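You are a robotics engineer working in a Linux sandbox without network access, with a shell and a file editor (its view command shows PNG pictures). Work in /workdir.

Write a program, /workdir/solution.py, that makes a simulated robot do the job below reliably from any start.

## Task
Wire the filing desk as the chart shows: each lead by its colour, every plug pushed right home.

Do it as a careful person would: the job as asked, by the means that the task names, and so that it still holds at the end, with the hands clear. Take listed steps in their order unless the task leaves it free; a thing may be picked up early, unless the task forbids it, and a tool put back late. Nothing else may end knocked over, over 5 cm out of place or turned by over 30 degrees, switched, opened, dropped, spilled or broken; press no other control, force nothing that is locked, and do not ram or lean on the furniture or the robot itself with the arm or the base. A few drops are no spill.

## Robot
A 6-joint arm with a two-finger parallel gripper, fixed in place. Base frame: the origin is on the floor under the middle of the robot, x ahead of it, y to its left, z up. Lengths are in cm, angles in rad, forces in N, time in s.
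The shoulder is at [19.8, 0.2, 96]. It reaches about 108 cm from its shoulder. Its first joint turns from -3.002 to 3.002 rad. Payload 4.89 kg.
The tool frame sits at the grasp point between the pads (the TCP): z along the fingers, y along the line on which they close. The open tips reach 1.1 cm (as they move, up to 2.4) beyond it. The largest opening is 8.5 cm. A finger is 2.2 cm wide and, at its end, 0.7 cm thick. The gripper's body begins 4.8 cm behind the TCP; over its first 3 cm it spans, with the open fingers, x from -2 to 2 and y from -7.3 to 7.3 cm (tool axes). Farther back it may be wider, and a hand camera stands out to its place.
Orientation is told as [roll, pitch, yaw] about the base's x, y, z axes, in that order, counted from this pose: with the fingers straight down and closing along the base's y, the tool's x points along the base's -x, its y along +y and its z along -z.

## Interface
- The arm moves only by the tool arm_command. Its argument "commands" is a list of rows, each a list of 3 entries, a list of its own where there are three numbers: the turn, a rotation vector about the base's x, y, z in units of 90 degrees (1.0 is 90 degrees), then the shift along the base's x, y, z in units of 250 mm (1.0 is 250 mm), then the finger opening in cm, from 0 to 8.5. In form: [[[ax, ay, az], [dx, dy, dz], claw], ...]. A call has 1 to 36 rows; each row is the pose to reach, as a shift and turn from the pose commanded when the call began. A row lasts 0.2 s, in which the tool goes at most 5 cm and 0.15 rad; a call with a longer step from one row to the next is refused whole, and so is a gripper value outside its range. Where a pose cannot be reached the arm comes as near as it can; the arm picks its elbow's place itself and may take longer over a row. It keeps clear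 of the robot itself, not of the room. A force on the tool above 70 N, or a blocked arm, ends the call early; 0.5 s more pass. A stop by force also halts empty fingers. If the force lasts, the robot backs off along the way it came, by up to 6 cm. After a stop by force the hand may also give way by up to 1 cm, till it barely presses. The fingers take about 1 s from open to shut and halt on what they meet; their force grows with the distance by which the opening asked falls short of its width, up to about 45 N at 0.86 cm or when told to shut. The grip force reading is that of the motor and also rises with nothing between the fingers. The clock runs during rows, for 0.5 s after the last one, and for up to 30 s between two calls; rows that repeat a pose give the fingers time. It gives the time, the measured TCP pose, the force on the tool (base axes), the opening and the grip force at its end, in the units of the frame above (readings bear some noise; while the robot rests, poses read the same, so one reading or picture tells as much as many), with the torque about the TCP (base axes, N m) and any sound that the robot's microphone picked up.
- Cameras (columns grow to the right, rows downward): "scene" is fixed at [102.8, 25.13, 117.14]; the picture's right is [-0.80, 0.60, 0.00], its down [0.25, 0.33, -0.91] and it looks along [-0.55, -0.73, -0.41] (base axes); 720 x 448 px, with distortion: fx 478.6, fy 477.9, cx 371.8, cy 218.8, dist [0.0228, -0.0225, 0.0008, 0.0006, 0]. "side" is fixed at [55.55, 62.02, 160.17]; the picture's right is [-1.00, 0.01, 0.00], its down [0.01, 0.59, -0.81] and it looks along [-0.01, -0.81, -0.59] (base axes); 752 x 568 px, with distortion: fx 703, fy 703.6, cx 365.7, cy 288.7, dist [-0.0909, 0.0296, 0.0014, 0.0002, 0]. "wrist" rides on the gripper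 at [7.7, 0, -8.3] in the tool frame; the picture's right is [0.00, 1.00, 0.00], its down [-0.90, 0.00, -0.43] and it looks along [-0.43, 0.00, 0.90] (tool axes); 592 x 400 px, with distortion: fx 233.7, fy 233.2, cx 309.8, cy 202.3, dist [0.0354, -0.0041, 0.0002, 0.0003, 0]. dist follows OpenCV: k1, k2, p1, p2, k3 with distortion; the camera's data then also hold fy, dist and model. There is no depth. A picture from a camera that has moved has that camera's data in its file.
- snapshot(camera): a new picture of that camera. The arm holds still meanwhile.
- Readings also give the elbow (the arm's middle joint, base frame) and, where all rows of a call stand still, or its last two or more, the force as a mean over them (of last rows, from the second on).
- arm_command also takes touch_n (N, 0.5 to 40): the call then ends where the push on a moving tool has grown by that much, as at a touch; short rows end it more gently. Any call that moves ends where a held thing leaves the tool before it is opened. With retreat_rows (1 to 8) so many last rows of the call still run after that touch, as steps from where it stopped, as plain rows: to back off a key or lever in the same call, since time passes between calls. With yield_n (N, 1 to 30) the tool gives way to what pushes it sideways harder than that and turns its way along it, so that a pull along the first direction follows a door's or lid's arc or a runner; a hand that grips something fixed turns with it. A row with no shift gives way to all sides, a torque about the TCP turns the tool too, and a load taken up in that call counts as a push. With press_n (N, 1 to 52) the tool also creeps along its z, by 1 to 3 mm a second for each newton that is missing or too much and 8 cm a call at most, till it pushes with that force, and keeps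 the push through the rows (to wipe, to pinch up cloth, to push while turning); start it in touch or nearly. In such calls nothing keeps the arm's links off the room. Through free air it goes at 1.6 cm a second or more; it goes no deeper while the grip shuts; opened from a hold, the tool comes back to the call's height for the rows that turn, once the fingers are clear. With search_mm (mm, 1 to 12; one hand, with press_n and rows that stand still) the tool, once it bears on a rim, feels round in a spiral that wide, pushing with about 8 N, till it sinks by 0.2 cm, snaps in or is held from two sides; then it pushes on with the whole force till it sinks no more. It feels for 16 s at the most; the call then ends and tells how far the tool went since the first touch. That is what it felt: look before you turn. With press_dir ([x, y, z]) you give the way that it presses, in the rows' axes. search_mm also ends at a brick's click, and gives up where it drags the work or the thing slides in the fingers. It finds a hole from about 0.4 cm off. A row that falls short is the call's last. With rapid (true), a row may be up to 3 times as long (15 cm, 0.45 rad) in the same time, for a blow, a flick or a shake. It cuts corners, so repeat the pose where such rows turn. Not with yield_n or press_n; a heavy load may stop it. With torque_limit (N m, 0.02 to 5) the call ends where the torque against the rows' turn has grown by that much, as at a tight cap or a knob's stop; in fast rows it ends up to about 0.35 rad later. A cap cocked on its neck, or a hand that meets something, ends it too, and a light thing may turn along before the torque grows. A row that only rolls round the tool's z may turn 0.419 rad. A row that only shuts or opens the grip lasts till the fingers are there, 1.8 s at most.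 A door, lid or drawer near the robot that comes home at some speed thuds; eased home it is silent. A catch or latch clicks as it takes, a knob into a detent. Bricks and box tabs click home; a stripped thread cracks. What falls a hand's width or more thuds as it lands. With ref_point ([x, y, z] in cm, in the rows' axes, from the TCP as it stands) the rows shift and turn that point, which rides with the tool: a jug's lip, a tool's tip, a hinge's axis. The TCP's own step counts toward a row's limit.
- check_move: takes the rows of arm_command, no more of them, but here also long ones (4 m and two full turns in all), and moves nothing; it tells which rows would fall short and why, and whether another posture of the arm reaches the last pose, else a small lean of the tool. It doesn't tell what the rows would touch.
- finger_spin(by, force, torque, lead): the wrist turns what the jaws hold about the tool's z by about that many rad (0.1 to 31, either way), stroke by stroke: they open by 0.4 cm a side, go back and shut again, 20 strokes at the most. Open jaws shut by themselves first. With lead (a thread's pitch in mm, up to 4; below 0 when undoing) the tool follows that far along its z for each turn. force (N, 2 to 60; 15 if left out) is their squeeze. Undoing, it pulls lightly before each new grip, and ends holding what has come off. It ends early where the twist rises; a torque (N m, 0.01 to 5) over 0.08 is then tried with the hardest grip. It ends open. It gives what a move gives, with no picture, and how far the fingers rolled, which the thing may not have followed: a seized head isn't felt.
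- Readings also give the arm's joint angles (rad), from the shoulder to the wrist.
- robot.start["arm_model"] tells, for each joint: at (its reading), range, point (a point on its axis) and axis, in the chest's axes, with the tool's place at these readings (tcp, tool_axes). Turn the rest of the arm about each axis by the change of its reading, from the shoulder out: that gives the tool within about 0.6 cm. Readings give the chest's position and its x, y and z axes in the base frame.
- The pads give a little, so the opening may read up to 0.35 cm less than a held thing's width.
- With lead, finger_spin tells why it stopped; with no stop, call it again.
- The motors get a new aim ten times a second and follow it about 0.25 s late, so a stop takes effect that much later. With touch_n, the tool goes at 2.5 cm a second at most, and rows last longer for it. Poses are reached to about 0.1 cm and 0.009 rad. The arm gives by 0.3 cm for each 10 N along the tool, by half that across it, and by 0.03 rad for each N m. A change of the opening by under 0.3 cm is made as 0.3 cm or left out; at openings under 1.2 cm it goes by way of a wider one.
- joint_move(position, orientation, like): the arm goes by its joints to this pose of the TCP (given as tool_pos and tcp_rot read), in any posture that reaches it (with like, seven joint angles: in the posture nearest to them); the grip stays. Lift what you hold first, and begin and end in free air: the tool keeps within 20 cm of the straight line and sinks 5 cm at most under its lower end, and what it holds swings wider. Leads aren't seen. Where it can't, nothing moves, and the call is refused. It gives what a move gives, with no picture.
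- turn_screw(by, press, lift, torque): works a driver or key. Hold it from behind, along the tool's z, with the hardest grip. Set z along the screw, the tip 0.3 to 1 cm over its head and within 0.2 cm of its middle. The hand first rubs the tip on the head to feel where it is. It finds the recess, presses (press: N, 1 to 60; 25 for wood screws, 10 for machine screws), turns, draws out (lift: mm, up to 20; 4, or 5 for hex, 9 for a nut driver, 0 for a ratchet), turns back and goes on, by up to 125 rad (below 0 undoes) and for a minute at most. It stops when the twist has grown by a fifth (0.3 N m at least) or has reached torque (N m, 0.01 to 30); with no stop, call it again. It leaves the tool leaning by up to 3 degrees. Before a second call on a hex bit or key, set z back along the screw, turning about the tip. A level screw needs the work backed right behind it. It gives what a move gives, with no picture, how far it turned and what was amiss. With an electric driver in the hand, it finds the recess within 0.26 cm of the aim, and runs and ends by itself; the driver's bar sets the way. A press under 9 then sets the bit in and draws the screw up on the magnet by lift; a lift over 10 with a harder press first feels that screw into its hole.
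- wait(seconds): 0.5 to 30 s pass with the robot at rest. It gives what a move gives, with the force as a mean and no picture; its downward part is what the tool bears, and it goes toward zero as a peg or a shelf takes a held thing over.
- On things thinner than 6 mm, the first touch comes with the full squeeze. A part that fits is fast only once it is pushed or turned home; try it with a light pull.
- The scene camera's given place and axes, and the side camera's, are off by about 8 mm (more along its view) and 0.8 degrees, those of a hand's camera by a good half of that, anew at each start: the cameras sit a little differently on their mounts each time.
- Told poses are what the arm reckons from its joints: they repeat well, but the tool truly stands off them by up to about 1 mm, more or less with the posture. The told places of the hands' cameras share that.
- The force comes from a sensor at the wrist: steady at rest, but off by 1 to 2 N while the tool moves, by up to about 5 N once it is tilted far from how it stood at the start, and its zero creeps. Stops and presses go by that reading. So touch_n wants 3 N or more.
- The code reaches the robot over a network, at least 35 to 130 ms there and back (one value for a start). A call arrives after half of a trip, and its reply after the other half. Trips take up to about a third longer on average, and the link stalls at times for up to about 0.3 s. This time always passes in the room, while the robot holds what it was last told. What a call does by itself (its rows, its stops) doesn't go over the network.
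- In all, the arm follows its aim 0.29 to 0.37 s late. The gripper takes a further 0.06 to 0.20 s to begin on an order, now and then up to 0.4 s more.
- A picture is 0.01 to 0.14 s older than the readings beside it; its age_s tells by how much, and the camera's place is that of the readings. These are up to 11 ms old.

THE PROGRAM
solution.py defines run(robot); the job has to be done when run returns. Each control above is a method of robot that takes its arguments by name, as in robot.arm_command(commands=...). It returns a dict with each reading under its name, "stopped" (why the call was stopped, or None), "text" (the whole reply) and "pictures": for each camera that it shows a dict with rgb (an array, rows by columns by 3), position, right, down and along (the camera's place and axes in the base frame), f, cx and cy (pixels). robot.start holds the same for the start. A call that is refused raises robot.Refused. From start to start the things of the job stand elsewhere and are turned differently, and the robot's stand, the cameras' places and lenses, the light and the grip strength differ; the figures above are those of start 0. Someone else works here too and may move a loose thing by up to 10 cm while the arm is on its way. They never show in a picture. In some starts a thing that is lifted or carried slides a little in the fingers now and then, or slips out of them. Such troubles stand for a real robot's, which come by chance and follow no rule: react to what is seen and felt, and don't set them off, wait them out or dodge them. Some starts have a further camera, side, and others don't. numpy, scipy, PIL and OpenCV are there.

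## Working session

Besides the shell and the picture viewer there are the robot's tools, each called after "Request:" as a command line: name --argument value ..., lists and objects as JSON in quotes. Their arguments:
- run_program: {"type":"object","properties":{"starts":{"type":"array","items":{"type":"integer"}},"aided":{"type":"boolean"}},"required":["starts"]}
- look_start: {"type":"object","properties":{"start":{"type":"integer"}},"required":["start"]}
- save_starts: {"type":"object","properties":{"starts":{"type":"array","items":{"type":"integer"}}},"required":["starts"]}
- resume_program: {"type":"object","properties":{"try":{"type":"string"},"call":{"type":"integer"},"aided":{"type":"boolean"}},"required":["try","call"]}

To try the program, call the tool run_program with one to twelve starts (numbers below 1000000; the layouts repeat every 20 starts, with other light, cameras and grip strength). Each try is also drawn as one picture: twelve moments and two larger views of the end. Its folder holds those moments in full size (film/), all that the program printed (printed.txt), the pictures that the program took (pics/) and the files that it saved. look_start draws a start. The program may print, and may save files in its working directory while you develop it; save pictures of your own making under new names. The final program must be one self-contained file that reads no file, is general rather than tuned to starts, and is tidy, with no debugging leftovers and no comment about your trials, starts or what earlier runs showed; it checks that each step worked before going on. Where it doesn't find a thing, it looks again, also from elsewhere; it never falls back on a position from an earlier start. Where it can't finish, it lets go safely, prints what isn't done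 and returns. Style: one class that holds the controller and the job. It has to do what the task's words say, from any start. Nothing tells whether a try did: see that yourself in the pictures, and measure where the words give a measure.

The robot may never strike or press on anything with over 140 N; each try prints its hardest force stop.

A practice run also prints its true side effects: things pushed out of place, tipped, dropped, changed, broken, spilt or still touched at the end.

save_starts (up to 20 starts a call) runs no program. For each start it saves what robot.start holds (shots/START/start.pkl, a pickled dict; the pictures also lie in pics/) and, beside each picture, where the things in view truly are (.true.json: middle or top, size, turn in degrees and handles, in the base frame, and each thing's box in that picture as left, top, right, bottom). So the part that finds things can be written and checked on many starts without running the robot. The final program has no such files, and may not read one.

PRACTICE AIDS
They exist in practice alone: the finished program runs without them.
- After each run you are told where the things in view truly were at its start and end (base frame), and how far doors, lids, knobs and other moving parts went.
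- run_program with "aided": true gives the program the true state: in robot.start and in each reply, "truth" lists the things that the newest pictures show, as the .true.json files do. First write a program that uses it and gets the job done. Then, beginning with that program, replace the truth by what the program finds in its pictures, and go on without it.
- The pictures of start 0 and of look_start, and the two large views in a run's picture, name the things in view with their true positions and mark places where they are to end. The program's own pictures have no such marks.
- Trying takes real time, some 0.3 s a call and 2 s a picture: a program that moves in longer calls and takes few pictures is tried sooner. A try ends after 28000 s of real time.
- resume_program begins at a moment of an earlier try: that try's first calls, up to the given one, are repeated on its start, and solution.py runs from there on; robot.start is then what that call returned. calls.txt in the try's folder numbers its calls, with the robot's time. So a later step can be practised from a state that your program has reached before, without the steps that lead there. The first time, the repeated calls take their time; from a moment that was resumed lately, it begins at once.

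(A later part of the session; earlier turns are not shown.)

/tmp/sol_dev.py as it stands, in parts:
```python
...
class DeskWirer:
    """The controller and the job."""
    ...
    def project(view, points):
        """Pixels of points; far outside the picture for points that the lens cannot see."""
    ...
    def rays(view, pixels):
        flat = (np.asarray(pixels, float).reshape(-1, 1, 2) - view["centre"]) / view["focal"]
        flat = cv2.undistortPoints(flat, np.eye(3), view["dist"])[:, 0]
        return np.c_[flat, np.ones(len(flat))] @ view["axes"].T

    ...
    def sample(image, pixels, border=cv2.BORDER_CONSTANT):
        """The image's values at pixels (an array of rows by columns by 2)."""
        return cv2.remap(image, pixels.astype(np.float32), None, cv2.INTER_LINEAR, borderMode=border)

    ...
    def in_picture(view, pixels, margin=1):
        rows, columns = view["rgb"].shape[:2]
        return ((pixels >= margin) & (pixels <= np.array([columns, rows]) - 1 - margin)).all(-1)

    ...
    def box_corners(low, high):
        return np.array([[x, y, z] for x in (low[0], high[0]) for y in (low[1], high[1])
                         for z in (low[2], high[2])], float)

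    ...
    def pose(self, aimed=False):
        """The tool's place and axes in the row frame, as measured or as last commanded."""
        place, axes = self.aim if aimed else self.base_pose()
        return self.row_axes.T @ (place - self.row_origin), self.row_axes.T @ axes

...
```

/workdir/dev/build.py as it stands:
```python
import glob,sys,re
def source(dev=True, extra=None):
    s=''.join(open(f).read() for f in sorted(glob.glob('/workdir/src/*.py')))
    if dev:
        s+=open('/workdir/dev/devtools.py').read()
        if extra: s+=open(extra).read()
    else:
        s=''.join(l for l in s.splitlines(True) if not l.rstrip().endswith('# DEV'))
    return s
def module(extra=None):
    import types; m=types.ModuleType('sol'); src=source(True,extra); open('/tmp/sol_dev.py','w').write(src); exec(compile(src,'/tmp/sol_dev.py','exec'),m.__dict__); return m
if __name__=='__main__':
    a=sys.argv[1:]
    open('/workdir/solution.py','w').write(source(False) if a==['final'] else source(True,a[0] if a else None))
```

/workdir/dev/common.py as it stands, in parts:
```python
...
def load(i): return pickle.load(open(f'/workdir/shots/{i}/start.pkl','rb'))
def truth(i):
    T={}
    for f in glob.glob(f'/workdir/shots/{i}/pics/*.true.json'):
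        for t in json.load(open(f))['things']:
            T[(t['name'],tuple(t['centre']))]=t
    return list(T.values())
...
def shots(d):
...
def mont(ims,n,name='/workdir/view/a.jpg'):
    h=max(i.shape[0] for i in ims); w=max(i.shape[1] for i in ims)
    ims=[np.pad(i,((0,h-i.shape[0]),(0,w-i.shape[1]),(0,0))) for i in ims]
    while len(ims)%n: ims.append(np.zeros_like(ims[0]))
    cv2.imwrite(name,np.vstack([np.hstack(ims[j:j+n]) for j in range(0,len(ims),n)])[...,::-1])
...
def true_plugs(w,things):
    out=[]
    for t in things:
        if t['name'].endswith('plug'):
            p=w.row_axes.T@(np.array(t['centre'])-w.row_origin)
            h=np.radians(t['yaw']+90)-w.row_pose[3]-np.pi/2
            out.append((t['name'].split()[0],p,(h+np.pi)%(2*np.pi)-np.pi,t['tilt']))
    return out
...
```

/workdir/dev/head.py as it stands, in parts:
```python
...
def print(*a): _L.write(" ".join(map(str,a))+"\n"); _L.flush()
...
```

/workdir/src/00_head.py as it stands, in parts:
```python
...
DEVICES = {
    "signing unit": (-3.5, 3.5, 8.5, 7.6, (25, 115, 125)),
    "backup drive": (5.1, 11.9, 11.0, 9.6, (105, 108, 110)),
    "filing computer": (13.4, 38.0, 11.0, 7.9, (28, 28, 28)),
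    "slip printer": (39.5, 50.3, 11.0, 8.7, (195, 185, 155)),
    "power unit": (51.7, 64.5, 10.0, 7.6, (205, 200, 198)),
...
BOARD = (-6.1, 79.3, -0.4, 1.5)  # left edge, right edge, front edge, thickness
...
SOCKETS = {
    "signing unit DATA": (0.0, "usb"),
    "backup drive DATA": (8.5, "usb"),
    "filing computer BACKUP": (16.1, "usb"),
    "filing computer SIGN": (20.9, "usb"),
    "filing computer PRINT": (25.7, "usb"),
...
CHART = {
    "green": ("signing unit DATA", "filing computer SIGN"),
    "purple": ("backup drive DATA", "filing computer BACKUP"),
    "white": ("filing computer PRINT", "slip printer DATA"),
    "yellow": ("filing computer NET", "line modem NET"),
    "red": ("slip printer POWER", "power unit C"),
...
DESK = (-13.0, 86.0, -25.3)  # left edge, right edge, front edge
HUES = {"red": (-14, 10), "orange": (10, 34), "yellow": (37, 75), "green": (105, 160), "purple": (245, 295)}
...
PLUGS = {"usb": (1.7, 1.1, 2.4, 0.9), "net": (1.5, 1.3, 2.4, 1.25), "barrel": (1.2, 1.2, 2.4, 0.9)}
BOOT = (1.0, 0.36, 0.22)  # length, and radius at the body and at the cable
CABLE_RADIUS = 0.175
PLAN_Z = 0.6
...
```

View /workdir/view/a.jpg

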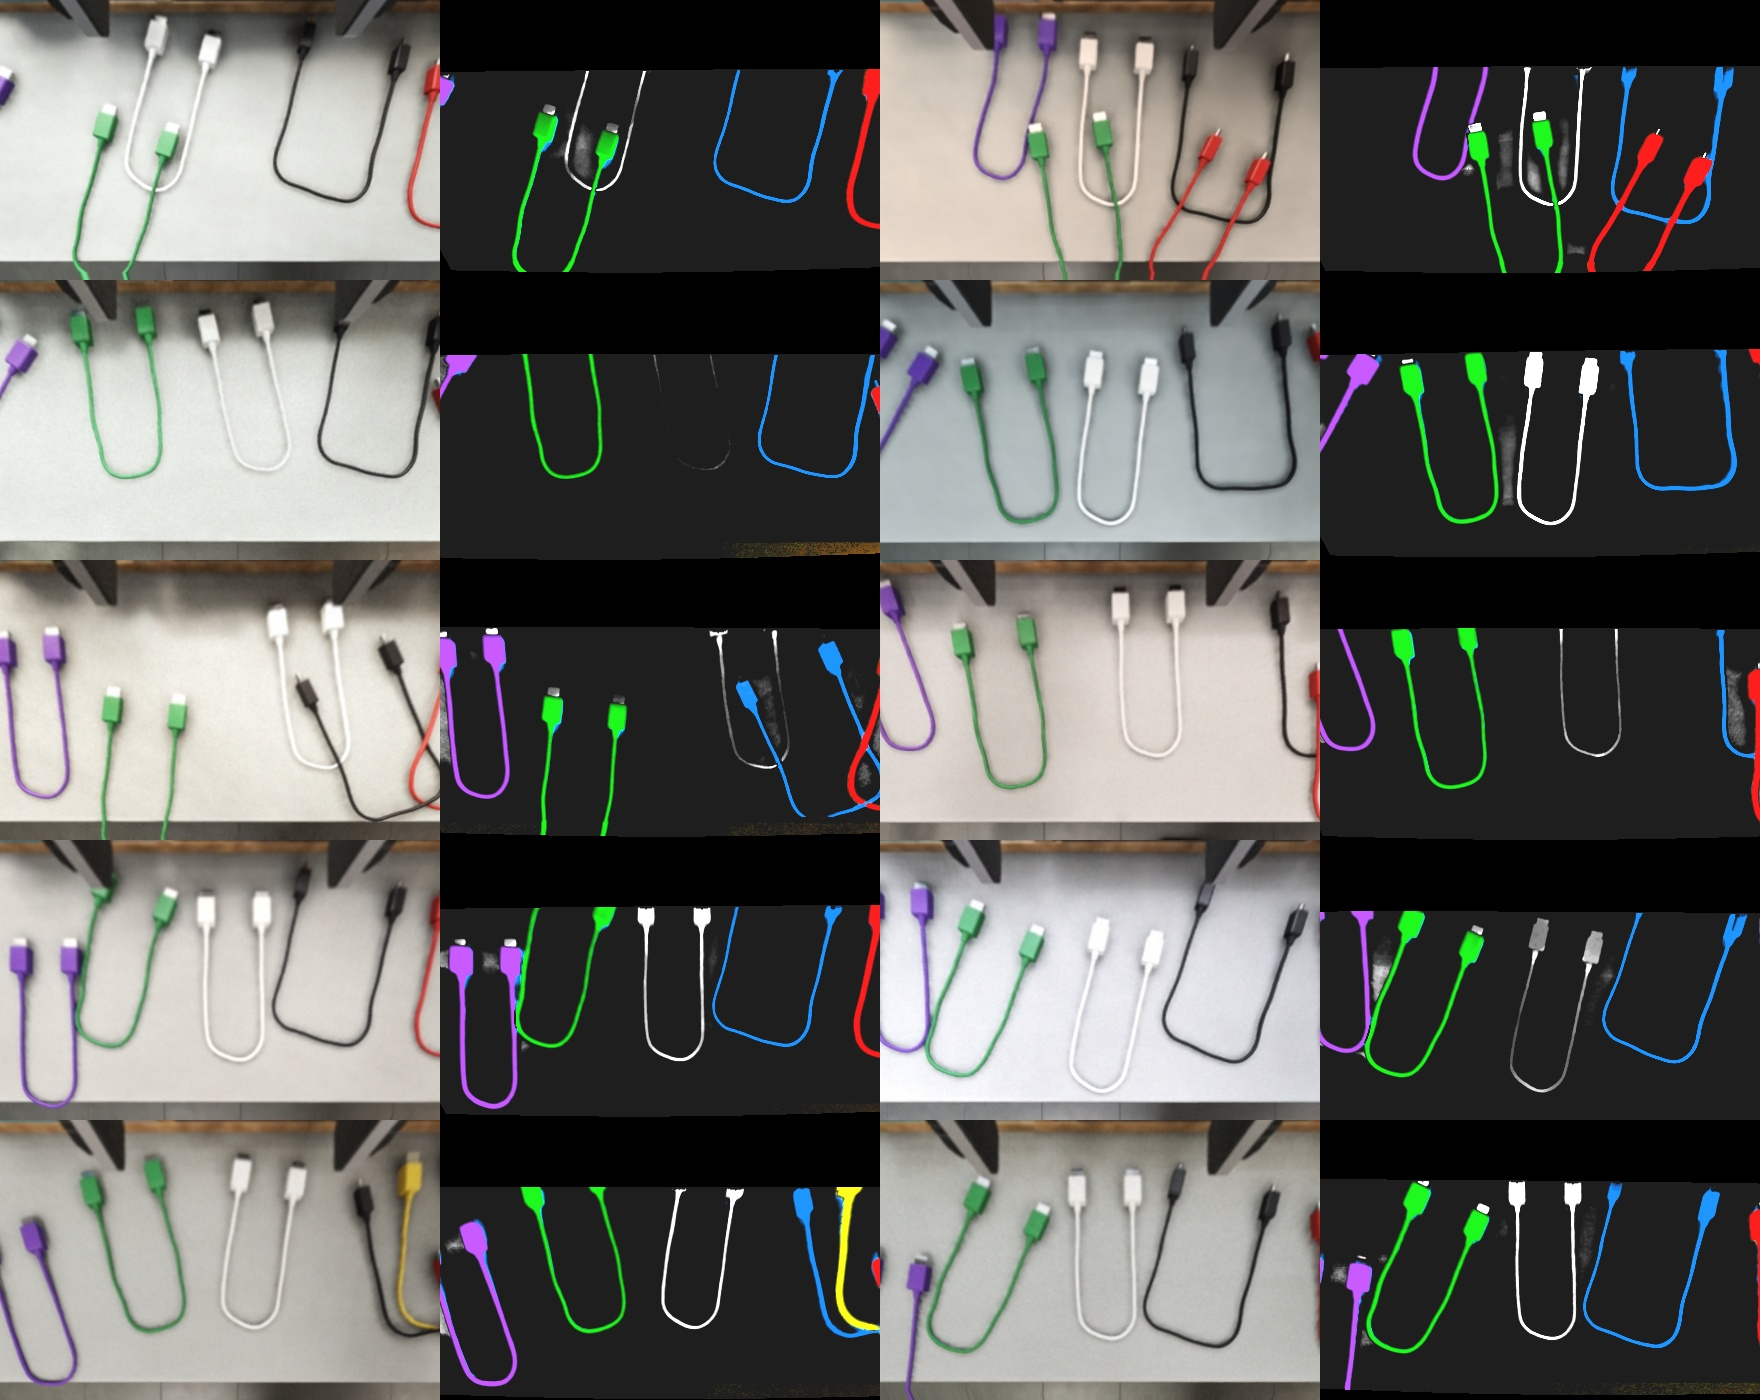

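```bash
cd /workdir && cat > src/40_plugs.py <<'E'
    # ---------------------------------------------------------- leads and plugs

    def plan(self, picture, low, high, step):
        """The desk between two corners, unwarped to a level plane, with each lead's colour picked out."""
        view = self.view(picture)
        x, y = np.meshgrid(np.arange(low[0], high[0], step), np.arange(low[1], high[1], step))
        pixels = self.project(view, np.stack([x, y, np.full_like(x, PLAN_Z)], -1))
        rgb = self.sample(cv2.GaussianBlur(view["rgb"].astype(np.float32), (0, 0), 0.5), pixels, cv2.BORDER_REPLICATE)
        short_of_fingers = pixels[..., 1] < view["centre"][1] + 0.11 * view["focal"][1]
        plan = {"place": view["place"], "low": np.array(low, float), "step": step}

        def covered(corner, opposite):
            outline = cv2.convexHull(self.on_plan(plan, self.box_corners(corner, opposite)).round().astype(np.int32))
            return cv2.fillConvexPoly(np.zeros(x.shape, np.uint8), outline, 1) > 0

        seen = self.in_picture(view, pixels) & short_of_fingers
        seen &= ~covered((BOARD[0] - 0.1, BOARD[2] - 0.1, 0), (BOARD[1] + 0.1, 11, BOARD[3]))
        for left, right, depth, top, _ in DEVICES.values():
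            seen &= ~covered((left, 0, 0), (right, depth, top))
        desk = seen & covered((DESK[0] + 0.3, DESK[2] + 0.3, 0), (DESK[1] - 0.3, 11, 0))
        plan["seen"] = seen.astype(np.float32)
        plan["maps"] = self.lead_maps(rgb, seen, desk, step)
        plan["rgb"] = rgb  # DEV
        return plan

    @staticmethod
    def lead_maps(rgb, seen, desk, step):
        """For each lead, how much each place looks like it (0 to 1)."""
        def ramp(values, zero, one):
            return np.clip((values - zero) / (one - zero), 0, 1)

        def glare(levels):
            return -np.log(1 - levels / 262)

        if desk.sum() < 100:
            return {colour: np.zeros(desk.shape, np.float32) for colour in CHART}
        grey = np.median(rgb[desk], axis=0) + 1
        hue, saturation, value = cv2.split(cv2.cvtColor((rgb / grey).astype(np.float32), cv2.COLOR_RGB2HSV))
        chroma = saturation * value
        maps = {}
        for colour, (first, last) in HUES.items():
            off = abs((hue - (first + last) / 2 + 180) % 360 - 180) - (last - first) / 2
            maps[colour] = ramp(off, 2, -2) * ramp(chroma / (value + 0.25), 0.11, 0.32) * seen
        plain = (1 - np.max(list(maps.values()), axis=0)) * desk
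        light = rgb.mean(-1)
        nearest = ndimage.distance_transform_edt(plain < 0.8, return_distances=False, return_indices=True)
        ground = cv2.medianBlur(light[tuple(nearest)].astype(np.uint8), 2 * int(2.6 / step) + 1) + 1.0
        maps["black"] = plain * ramp(light / ground, 0.66, 0.44) * ramp(light / grey.mean(), 0.62, 0.46)
        maps["white"] = (plain * ramp(glare(light) / glare(ground), 1.08, 1.36)
                         * ramp(glare(light) / glare(grey.mean()), 0.75, 1.05) * ramp(chroma, 0.22, 0.12))
        return {colour: found.astype(np.float32) for colour, found in maps.items()}

    @staticmethod
    def on_plan(plan, points):
        """Where a plan shows points, in its columns and rows."""
        points = np.asarray(points, float)
        place = plan["place"]
        stretch = (place[2] - PLAN_Z) / np.maximum(place[2] - points[..., 2:], 1.0)
        return (place[:2] + (points[..., :2] - place[:2]) * stretch - plan["low"]) / plan["step"]

    def read(self, plan, image, points):
        """The values of one of a plan's images at points in space."""
        pixels = self.on_plan(plan, points)
        values = ndimage.map_coordinates(image, pixels.reshape(-1, 2).T[::-1], order=1)
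        return values.reshape(pixels.shape[:-1])

    @staticmethod
    def plug_size(colour):
        return PLUGS[SOCKETS[CHART[colour][0]][1]]

    @staticmethod
    def plug_points(pose, local):
        """Points given across, along and up a plug; pose: its body's middle, heading, pitch and roll."""
        return pose[:3] + np.asarray(local, float) @ Rotation.from_euler("ZXY", pose[3:6]).as_matrix().T

    def spot_plugs(self, plan, colour):
        """Rough poses of this colour's plugs in a plan, taken to lie flat: (likeness, pose), best first."""
        width, height, length, _ = self.plug_size(colour)
        found = plan["maps"][colour]
        solid = cv2.blur(found, (int(0.9 / plan["step"]) | 1,) * 2)
        solid = cv2.GaussianBlur(solid, (0, 0), 0.3 / plan["step"])
        peaks = (solid > 0.42) & (solid == ndimage.maximum_filter(solid, int(1.1 / plan["step"])))
        peaks = np.array(ndimage.center_of_mass(peaks, *(lambda m, n: (m, range(1, n + 1)))(*ndimage.label(peaks))))
        w, l = width / 2, length / 2
        parts = (([(a, b) for a in (-w + 0.15, 0, w - 0.15) for b in np.linspace(-l + 0.15, l - 0.15, 5)], 1.0),
                 ([(0, -l - b) for b in (0.3, 0.7, 1.2, 1.6, 2.0)], 0.6),
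                 ([(a, b) for a in (-w - 0.5, w + 0.5) for b in np.linspace(-l, l, 5)], -0.7),
                 ([(a, -l - b) for a in (-0.7, 0.7) for b in (0.6, 1.0, 1.4)], -0.5),
                 ([(a, l + b) for a in (-w, 0, w) for b in (0.5, 1.5, 2.0)], -0.5))
        flat = np.concatenate([points for points, _ in parts]) @ [1, 1j]
        weights = np.concatenate([np.full(len(points), weight / len(points)) for points, weight in parts]) / 1.6
        shifts = (np.arange(-0.9, 1.0, 0.18)[:, None] + 1j * np.arange(-0.9, 1.0, 0.18)).ravel()
        headings = np.arange(-np.pi, np.pi, np.pi / 24)
        spots = []
        for row, column in sorted(peaks.reshape(-1, 2).tolist(), key=lambda p: -solid[int(p[0]), int(p[1])])[:8]:
            middle = (plan["low"] + plan["step"] * np.array([column, row])) @ [1, 1j] + shifts
            places = middle[:, None, None] + np.exp(1j * headings)[:, None] * flat
            scores = self.read(plan, found, np.stack([places.real, places.imag, 0 * places.real + PLAN_Z], -1)) @ weights
            i, j = np.unravel_index(scores.argmax(), scores.shape)
            spots.append((scores[i, j], np.array([middle[i].real, middle[i].imag, height / 2, headings[j], 0, 0])))
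        return self.distinct(spots, 1.1)

    @staticmethod
    def distinct(spots, apart):
        """The (likeness, pose) pairs that have no better one near them, best first."""
        kept = []
        for spot in sorted(spots, key=lambda spot: -spot[0]):
            if all(np.linalg.norm(spot[1][:2] - other[1][:2]) > apart for other in kept):
                kept.append(spot)
        return kept

    def plug_outline(self, plan, colour, pose, places):
        """For places on a plan, how far outside the plug's body, its boot and its tip each lies (cm)."""
        width, height, length, tip = self.plug_size(colour)

        def outside_box(low, high):
            corners = self.on_plan(plan, self.plug_points(pose, self.box_corners(low, high)))
            hull = corners[cv2.convexHull(corners.astype(np.float32), returnPoints=False)[:, 0]]
            sides = np.roll(hull, -1, axis=0) - hull
            normals = sides[:, ::-1] * [1, -1] / (np.linalg.norm(sides, axis=1, keepdims=True) + 1e-9)
            return (places @ normals.T - (hull * normals).sum(1)).max(1) * plan["step"]

        half = np.array([width, length, height]) / 2
        ends = self.on_plan(plan, self.plug_points(pose, [(0, -half[1], 0), (0, -half[1] - BOOT[0], 0)]))
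        along = (places - ends[0]) @ (ends[1] - ends[0]) / (np.sum((ends[1] - ends[0]) ** 2) + 1e-9)
        along = np.clip(along, 0, 1.8)
        boot = np.linalg.norm(places - ends[0] - along[:, None] * (ends[1] - ends[0]), axis=1) * plan["step"]
        boot -= np.interp(along, (0, 1, 1.1), (BOOT[1], BOOT[2], CABLE_RADIUS))
        metal = outside_box((0.25 - half[0], half[1], -0.3), (half[0] - 0.25, half[1] + tip, 0.3))
        return outside_box(0.05 - half, half - 0.05) - 0.05, boot, metal

    def fit_plug(self, plans, colour, pose, lying_flat=False):
        """Fits a plug's outline to the plans: (likeness, pose)."""
        slack = np.array([9, 9, 0.01, 9, 0.01, 0.01] if lying_flat else [9, 9, 1.5, 9, 0.4, 0.3])
        rest = np.array([*pose[:2], self.plug_size(colour)[1] / 2, pose[3], 0, 0])
        values = np.r_[pose, 0.0]
        for softness in (0.25, 0.1):
            patches = [self.plug_patch(plan, colour, values[:6], 0.3 + 2 * softness) for plan in plans]

            def misfit(values):
                errors = [(values[:6] - rest) / slack, values[6:] / 0.08]
                for plan, (places, found, weights) in zip(plans, patches):
                    body, boot, _ = self.plug_outline(plan, colour, values[:6], places)
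                    drawn = 0.5 - 0.5 * np.tanh((np.minimum(body, boot) - values[6]) / softness)
                    errors.append((drawn - found) * weights)
                return np.concatenate(errors)

            values = least_squares(misfit, values, diff_step=1e-4, x_scale=0.1, max_nfev=12, ftol=1e-3).x
        weight = sum((weights ** 2).sum() for _, _, weights in patches)
        likeness = 1 - 2 * np.sqrt((misfit(values)[7:] ** 2).sum() / weight) if weight > 40 * len(plans) else 0.0
        return float(likeness), values[:6]

    def plug_patch(self, plan, colour, pose, margin):
        """The places round a plug that tell about its outline, what they show, and their weights."""
        offsets = np.arange(-3.6, 3.7, 0.12) / plan["step"]
        places = self.on_plan(plan, pose[:3]) + np.stack(np.meshgrid(offsets, offsets), -1).reshape(-1, 2)
        body, boot, metal = self.plug_outline(plan, colour, pose, places)
        keep = (body < margin) | (boot < margin)
        keep &= np.linalg.norm(places - self.on_plan(plan, pose[:3]), axis=1) * plan["step"] < 2.9
        if colour not in HUES:
            keep &= (metal > 0.15) | (body < 0)
        places = places[keep]
        others = np.max([found for name, found in plan["maps"].items() if name != colour and name in HUES], axis=0)
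        found, seen, others = (ndimage.map_coordinates(image, places.T[::-1], order=1)
                               for image in (plan["maps"][colour], plan["seen"], others))
        return places, found, (seen > 0.99) * (1 - 0.7 * others)

E
cat > dev/v5.py <<'E'
import sys,time; sys.path.insert(0,'dev')
import build; from common import *
M=build.module(); w=M.DeskWirer()
from collections import defaultdict
E=defaultdict(list); F=defaultdict(list)
t0=time.time()
for i in range(20):
    S=shots(SURVEY[i]); top=[r for r in S if r['tag']=='top']
    vw(w,top[0],S[-1]); T=true_plugs(w,truth(i))
    for r in top:
        x=w.view(r)['place'][0]
        pl=w.plan(r,(x-17,-27),(x+17,1),0.1)
        for c in M.CHART:
            for s,p in w.spot_plugs(pl,c):
                if s<0.2 or abs(p[0]-x)>13 or w.read(pl,pl['seen'],p[:3]+[0,1.5,0])<1: continue
                l,q=w.fit_plug([pl],c,p,True)
                m=[t for t in T if t[0]==c and np.linalg.norm(t[1][:2]-q[:2])<1.5]
                if m:
                    d=np.array([-np.sin(m[0][2]),np.cos(m[0][2])]); e=q[:2]-m[0][1][:2]
                    E[c].append([s,l,e@d,e@[d[1],-d[0]],(q[3]-m[0][2]+np.pi)%(2*np.pi)-np.pi])
                else: F[c].append([i,s,l,*q[[0,1,3]]])
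print(time.time()-t0)
for c in E: print(c,len(E[c]),'\n',np.percentile(E[c],[0,5,50,95,100],axis=0).T.round(2))
for c in F:
    a=np.array(F[c]); print(c,len(a),np.percentile(a[:,1:3],[0,10,50,100],axis=0).T.round(2).tolist()); print(a[(a[:,1]<0.55)|(a[:,2]<0.55)|(abs(a[:,5])>1)].round(2)[:14])
E
python3 dev/v5.py
```

```text
58.561482429504395
green 47 
 [[ 0.74  0.78  0.96  1.    1.  ]
 [ 0.53  0.59  0.75  0.83  0.84]
 [-0.28 -0.23 -0.08  0.03  0.05]
 [-0.09 -0.08  0.01  0.09  0.11]
 [-0.09 -0.03 -0.    0.02  0.04]]
purple 24 
 [[ 0.68  0.71  0.99  1.    1.  ]
 [ 0.39  0.46  0.81  0.84  0.85]
 [-0.38 -0.26 -0.13  0.01  0.05]
 [-0.09 -0.08  0.02  0.1   0.15]
 [-0.07 -0.03  0.    0.02  0.02]]
yellow 28 
 [[ 0.79  0.87  1.    1.    1.  ]
 [ 0.56  0.62  0.78  0.81  0.84]
 [-0.57 -0.51 -0.32 -0.22 -0.2 ]
 [-0.1  -0.07  0.01  0.08  0.11]
 [-0.03 -0.02  0.    0.03  0.03]]
red 41 
 [[ 0.97  0.98  1.    1.    1.  ]
 [ 0.66  0.7   0.77  0.82  0.82]
 [-0.23 -0.14 -0.05  0.01  0.05]
 [-0.12 -0.07  0.02  0.09  0.13]
 [-0.09 -0.04 -0.    0.01  0.02]]
white 10 
 [[ 0.91  0.91  0.96  0.98  1.  ]
 [ 0.42  0.54  0.77  0.82  0.82]
 [-0.01 -0.    0.14  0.43  0.48]
 [-0.34 -0.24 -0.05  0.07  0.1 ]
 [-0.03 -0.03 -0.    0.06  0.09]]
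green 6 [[0.45, 0.46, 0.55, 0.58], [0.33, 0.34, 0.37, 0.71]]
[[  0.     0.58   0.46   8.28 -27.14   2.84]
 [  8.     0.56   0.35  12.08 -25.89   3.39]
 [  9.     0.45   0.38   6.52 -27.81   2.3 ]
 [  9.     0.46   0.33   7.95 -27.86  -2.14]
 [ 10.     0.54   0.71   9.18 -28.51   2.88]
 [ 14.     0.58   0.36  19.56 -25.97  -2.98]]
white 62 [[0.2, 0.22, 0.28, 0.61], [0.15, 0.33, 0.54, 0.77]]
[[  0.     0.27   0.44   6.95 -10.16   1.05]
 [  0.     0.31   0.44  13.1  -11.87   2.19]
 [  0.     0.3    0.44   6.85  -9.96   1.07]
 [  0.     0.3    0.54  36.81 -10.12  -0.  ]
 [  0.     0.35   0.46  42.24 -10.26  -3.18]
 [  0.     0.26   0.68  47.83 -14.78  -3.05]
 [  1.     0.35   0.43  18.06 -11.34  -2.92]
 [  1.     0.25   0.25  29.57 -18.45   2.56]
 [  1.     0.25   0.63  68.59 -19.21  -2.92]
 [  1.     0.22   0.53  72.81 -17.54  -2.71]
 [  2.     0.32   0.72  65.6   -9.81  -1.25]
 [  4.     0.25   0.51   3.11 -17.18  -3.69]
 [  4.     0.61   0.15   9.31  -8.2   -0.5 ]
 [  4.     0.25   0.56  41.14 -10.49  -1.22]]
yellow 166 [[0.5, 0.54, 0.56, 0.65], [-0.05, 0.15, 0.22, 0.49]]
[[  0.     0.58   0.21  47.07 -25.01   3.35]
 [  0.     0.55   0.21  47.42 -21.69  -2.81]
 [  0.     0.6    0.24  65.2  -25.    -2.9 ]
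 [  0.     0.58   0.33  47.52 -25.19   2.79]
 [  0.     0.56   0.29  47.75 -22.35  -0.33]
 [  0.     0.55   0.14  65.55 -21.15  -2.8 ]
 [  0.     0.6    0.28  65.47 -26.54  -3.21]
 [  0.     0.53   0.27  65.79 -22.15  -0.2 ]
 [  1.     0.58   0.18  48.77 -15.81   2.81]
 [  1.     0.57   0.19  67.02 -16.52   2.68]
 [  1.     0.57   0.22  49.28 -15.     3.16]
 [  1.     0.56   0.21  49.78 -12.73   3.09]
 [  1.     0.57   0.13  67.04 -19.52  -3.25]
 [  1.     0.56   0.26  61.61 -20.77  -1.58]]
red 141 [[0.48, 0.54, 0.59, 0.7], [0.13, 0.19, 0.25, 0.47]]
[[  0.     0.59   0.2   42.26 -20.58   2.74]
 [  0.     0.58   0.26  43.21 -17.74  -0.3 ]
 [  0.     0.54   0.3   43.71 -13.33   2.87]
 [  0.     0.53   0.26  37.48 -19.79   3.2 ]
 [  0.     0.59   0.25  43.04 -19.84   2.8 ]
 [  0.     0.56   0.29  43.95 -13.99   3.19]
 [  1.     0.7    0.2   29.19 -25.87   2.79]
 [  1.     0.63   0.26  23.19 -25.06   2.88]
 [  1.     0.61   0.26  26.07 -19.32   2.59]
 [  1.     0.59   0.22  23.8  -23.07   2.54]
 [  1.     0.65   0.24  26.1  -19.47   2.65]
 [  1.     0.63   0.24  23.57 -24.61   2.78]
 [  1.     0.63   0.3   31.36 -20.97   2.7 ]
 [  1.     0.62   0.33  29.48 -25.24   2.61]]
orange 113 [[0.5, 0.59, 0.65, 1.0], [0.1, 0.15, 0.24, 0.83]]
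[[  0.     0.67   0.21  76.51 -25.24   2.81]
 [  0.     0.66   0.36  70.88 -25.22   2.85]
 [  0.     0.61   0.19  77.49 -22.27   2.73]
 [  0.     0.59   0.18  78.11 -20.66   2.7 ]
 [  1.     0.69   0.38  70.77 -25.07  -3.05]
 [  1.     0.63   0.28  76.18 -25.05  -2.99]
 [  1.     0.63   0.2   75.8  -22.02  -3.04]
 [  1.     0.61   0.31  70.64 -23.62  -3.09]
 [  1.     0.6    0.15  75.68 -20.57  -3.05]
 [  2.     0.65   0.22  78.52 -25.58  -2.49]
 [  2.     0.63   0.21  81.72 -20.23  -2.66]
 [  2.     0.59   0.12  81.08 -26.13  -1.53]
 [  2.     0.57   0.24  76.27 -21.28   0.44]
 [  3.     0.64   0.19  82.02 -21.75  -2.67]]
black 30 [[0.47, 0.54, 0.86, 1.0], [0.21, 0.29, 0.6, 0.82]]
[[  1.     0.61   0.34  35.12 -16.34   2.9 ]
 [  5.     0.62   0.29  37.68 -15.94  -2.85]
 [  7.     0.59   0.28  28.75 -11.67  -3.06]
 [  7.     0.62   0.39  39.2  -11.83  -2.73]
 [  8.     0.72   0.42  35.25  -9.48   0.47]
 [  9.     0.53   0.35  39.82 -12.64  -0.23]
 [  9.     0.47   0.57  46.06 -10.65   0.46]
 [ 10.     0.73   0.35  26.17  -8.33  -0.  ]
 [ 13.     0.62   0.29  45.87 -11.96  -3.26]
 [ 15.     0.73   0.4   36.52 -11.78   0.11]
 [ 17.     0.54   0.36  37.52 -20.48   1.74]
 [ 17.     0.51   0.38  41.75 -19.76   2.02]
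 [ 18.     0.68   0.42  36.95  -9.48  -0.3 ]
 [ 19.     0.92   0.51  25.35 -10.92  -0.  ]]
purple 8 [[0.48, 0.48, 0.51, 0.58], [0.19, 0.2, 0.4, 0.58]]
[[  2.     0.55   0.33 -12.77 -15.23   2.46]
 [ 11.     0.52   0.49   6.   -28.05  -2.65]
 [ 11.     0.48   0.55   8.51 -28.26  -3.5 ]
 [ 11.     0.53   0.48   6.32 -28.03  -2.65]
 [ 11.     0.5    0.58   8.76 -28.25  -3.52]
 [ 14.     0.48   0.2    3.39 -25.59  -1.35]
 [ 16.     0.48   0.19   1.42 -25.49  -1.72]
 [ 19.     0.58   0.25   7.29 -25.23  -2.15]]
```

```bash
cd /workdir && cat > dev/v6.py <<'E'
import sys; sys.path.insert(0,'dev')
import build; from common import *
M=build.module(); w=M.DeskWirer()
ims=[]
for i in (0,3,7):
    S=shots(SURVEY[i]); r=[r for r in S if r['tag']=='cab'][0]
    v=vw(w,r,S[-1]); im=v['rgb'].copy()
    for x in (88,92,96):
      for y in (-10,0,10):
        a=w.project(v,[(x,y,z) for z in np.linspace(-72,20,30)]).astype(np.int32)
        cv2.polylines(im,[a],False,{88:(255,0,0),92:(0,255,0),96:(0,0,255)}[x],1)
    ims.append(im[::-1,::-1].copy())
    p=load(i)['pictures']['scene']; ims.append(cv2.resize(p['rgb'],(643,400)))
    print(i, w.row_axes.T@(np.array([19.8,0.2,96])-w.row_origin))
mont(ims,2)
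print(load(0)['arm_model'])
E
python3 dev/v6.py
```

```text
0 [ 21.982 -65.673  23.51 ]
3 [ 60.043 -55.348  23.489]
7 [ 44.941 -65.334  23.58 ]
{'at': [-1.55806, -0.09582, 0.0, 1.75196, 1.65754, 1.57062, -1.55823], 'range': [[-2.96706, 2.96706], [-1.65806, 1.95477], [0.0, 0.0], [0.03491, 2.86234], [-1.15192, 4.76475], [-2.96706, 2.96706], [-3.05433, 3.05433]], 'point': [[6.0, 0.0, 0.0], [19.8, 0.17, 0.0], [19.8, 0.17, 0.0], [6.65, 4.07, 42.31], [7.14, -34.98, 38.96], [19.84, -34.82, 38.96], [19.97, -44.84, 28.98]], 'axis': [[0.0, 0.0, 1.0], [0.9999, 0.0127, 0.0], [0.0, 0.0, 0.0], [0.9999, 0.0127, 0.0], [-0.9999, -0.0127, 0.0], [-0.0127, 0.9999, -0.0015], [0.0001, -0.0015, -1.0]], 'slides': [False, False, False, False, False, False, False], 'tcp': [19.97, -44.86, 14.78], 'tool_axes': [[-1.0, -0.0001, -0.0001], [-0.0001, 1.0, -0.0015], [0.0001, -0.0015, -1.0]]}
```

View /workdir/view/a.jpg

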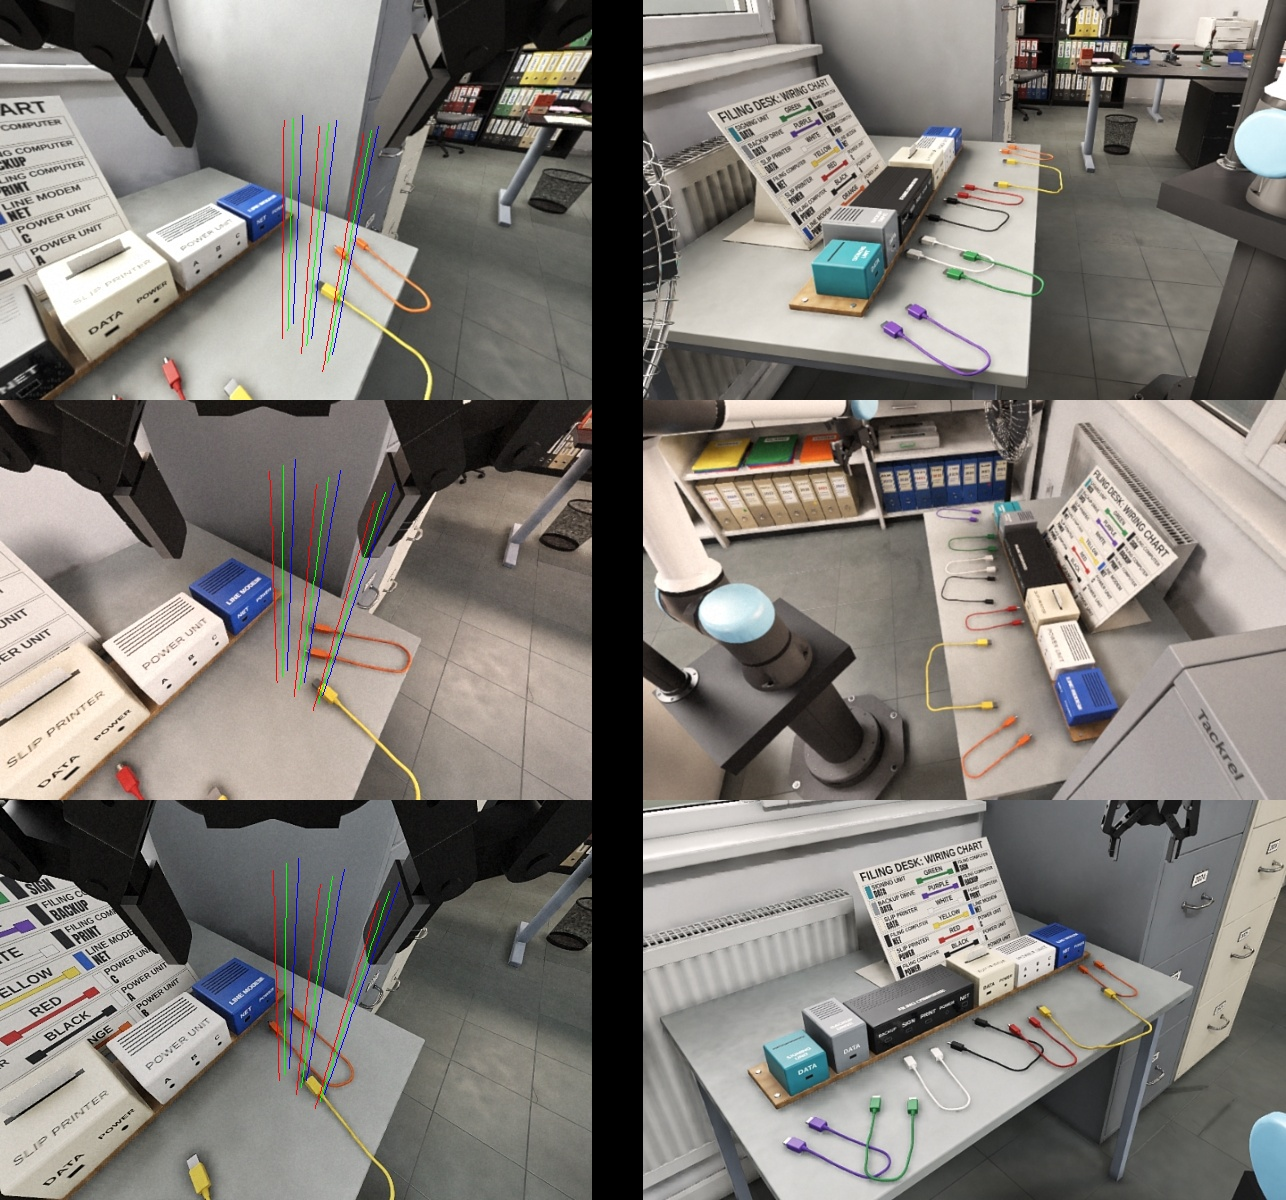

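```bash
cd /workdir && cat > dev/v7.py <<'E'
import sys; sys.path.insert(0,'dev')
import build; from common import *
M=build.module(); w=M.DeskWirer()
ims=[]
for i in (7,0,3,16,12,18):
    S=shots(SURVEY[i]); vw(w,S[-1])
    v=w.view(load(i)['pictures']['scene'],False); im=v['rgb'].copy()
    if i==7:
        r=w.rays(v,[((1142-643)*1.12,(1108-800)*1.12)])[0]; print(v['place']+r*(-72.5-v['place'][2])/r[2]); C=v['place']+r*(-72.5-v['place'][2])/r[2]
    a=w.project(v,[(C[0],C[1],z) for z in np.linspace(-72,60,30)]).astype(np.int32)
    cv2.polylines(im,[a],False,(255,0,0),1)
    ims.append(cv2.resize(im,(540,336)))
mont(ims,3)
E
python3 dev/v7.py
```

```text
[112.102  -8.174 -72.5  ]
```

View /workdir/view/a.jpg

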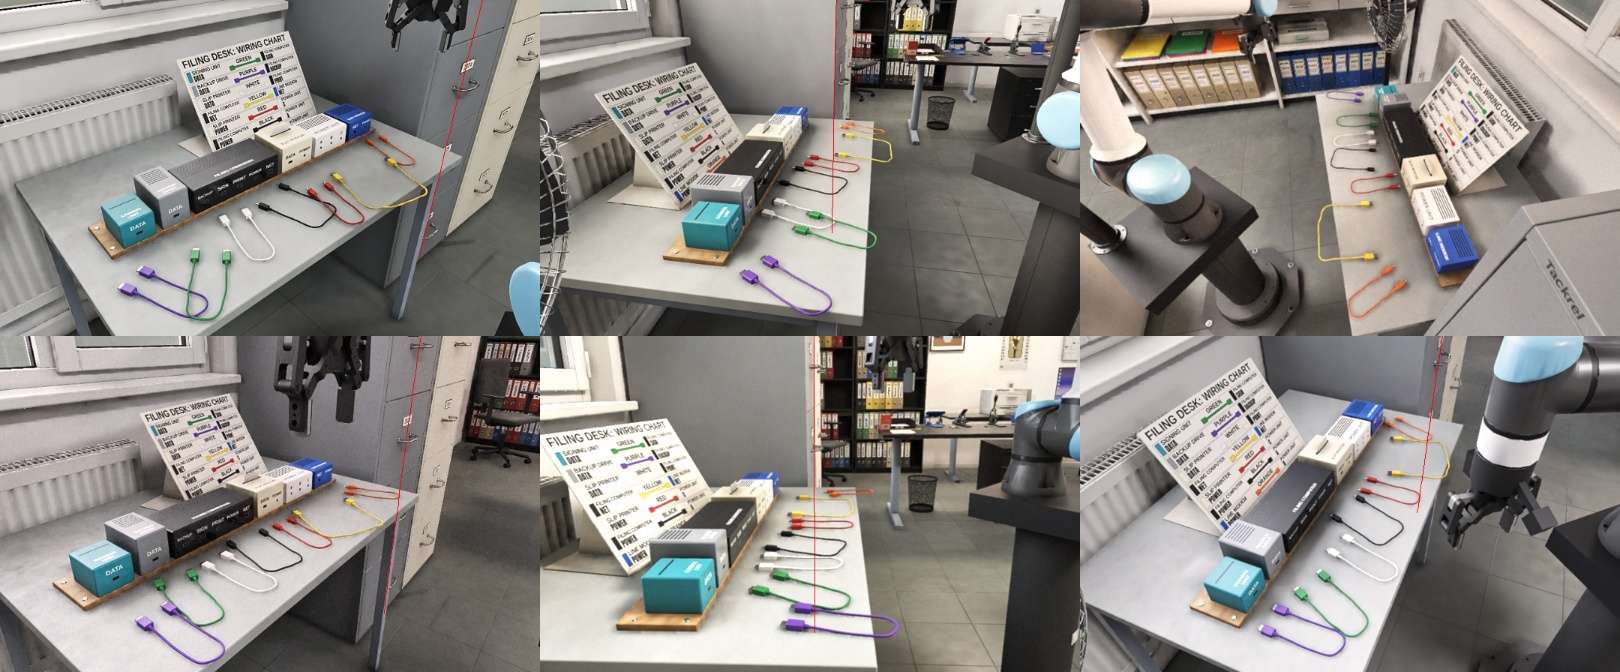

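```bash
cd /workdir && cat > dev/v7.py <<'E'
import sys; sys.path.insert(0,'dev')
import build; from common import *
M=build.module(); w=M.DeskWirer()
A=[];b=[]
for i,px in ((7,(452,60)),(0,(836-540,60)),(16,(388,440-336)),(12,(815-540,400-336)),(18,(1430-1080,370-336))):
    S=shots(SURVEY[i]); vw(w,S[-1])
    v=w.view(load(i)['pictures']['scene'],False)
    r=w.rays(v,[np.array(px)/0.75])[0]; n=np.array([r[1],-r[0]]); n/=np.linalg.norm(n); A.append(n); b.append(n@v['place'][:2])
x=np.linalg.lstsq(A,b,rcond=None)[0]; print(x,np.array(A)@x-b)
for i in range(20):
    S=shots(SURVEY[i]); vw(w,S[-1]); base=w.row_axes.T@(np.array([6,0,96])-w.row_origin)
    out=[]
    for t in ((74,-2),(80,-4),(84,-4),(84,-12)):
        d=np.array(t)-base[:2]; L=np.linalg.norm(d); a=np.arctan2(d[1],d[0])+np.arcsin(13.8/L)*0
        a=np.arctan2(d[1],d[0])
        u=np.array([np.cos(a),np.sin(a)]); rr=np.array([u[1],-u[0]])
        p=np.array(t)-10*u+18.5*rr
        out.append(np.hypot(max(x[0]-p[0],0),max(x[1]-p[1],0)).round(0))
    print(i,base.round(0),out, end=' | ')
E
python3 dev/v7.py
```

```text
[95.005 -9.637] [-1.377 -0.571  1.282 -0.043  0.691]
0 [ 32. -75.  24.] [np.float64(14.0), np.float64(14.0), np.float64(13.0), np.float64(22.0)] | 1 [ 25. -75.  23.] [np.float64(16.0), np.float64(15.0), np.float64(14.0), np.float64(23.0)] | 2 [ 50. -80.  23.] [np.float64(10.0), np.float64(10.0), np.float64(11.0), np.float64(20.0)] | 3 [ 50. -65.  23.] [np.float64(11.0), np.float64(12.0), np.float64(12.0), np.float64(21.0)] | 4 [ 42. -70.  24.] [np.float64(13.0), np.float64(13.0), np.float64(13.0), np.float64(21.0)] | 5 [ 40. -80.  23.] [np.float64(12.0), np.float64(12.0), np.float64(12.0), np.float64(21.0)] | 6 [ 40. -80.  24.] [np.float64(12.0), np.float64(12.0), np.float64(12.0), np.float64(21.0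)] | 7 [ 35. -75.  24.] [np.float64(14.0), np.float64(13.0), np.float64(13.0), np.float64(22.0)] | 8 [ 40. -70.  23.] [np.float64(13.0), np.float64(13.0), np.float64(13.0), np.float64(22.0)] | 9 [ 45. -75.  23.] [np.float64(11.0), np.float64(12.0), np.float64(12.0), np.float64(21.0)] | 10 [ 45. -75.  24.] [np.float64(11.0), np.float64(12.0), np.float64(12.0), np.float64(21.0)] | 11 [ 35. -75.  23.] [np.float64(14.0), np.float64(13.0), np.float64(13.0), np.float64(22.0)] | 12 [ 50. -70.  23.] [np.float64(10.0), np.float64(11.0), np.float64(12.0), np.float64(20.0)] | 13 [ 55. -65.  24.] [np.float64(9.0), np.float64(11.0), np.float64(11.0), np.float64(20.0)] | 14 [ 61. -63.  24.] [np.float64(8.0), np.float64(10.0), np.float64(10.0), np.float64(19.0)] | 15 [ 50. -75.  23.] [np.float64(10.0), np.float64(11.0), np.float64(11.0), np.float64(20.0)] | 16 [ 46. -73.  23.] [np.float64(11.0), np.float64(12.0), np.float64(12.0), np.float64(21.0)] | 17 [ 35. -75.  24.] [np.float64(14.0), np.float64(13.0), np.float64(13.0), np.float64(22.0)] | 18 [ 40. -70.  23.] [np.float64(13.0), np.float64(13.0), np.float64(13.0), np.float64(22.0)] | 19 [ 32. -70.  23.] [np.float64(15.0), np.float64(15.0), np.float64(14.0), np.float64(22.0)] | 
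```

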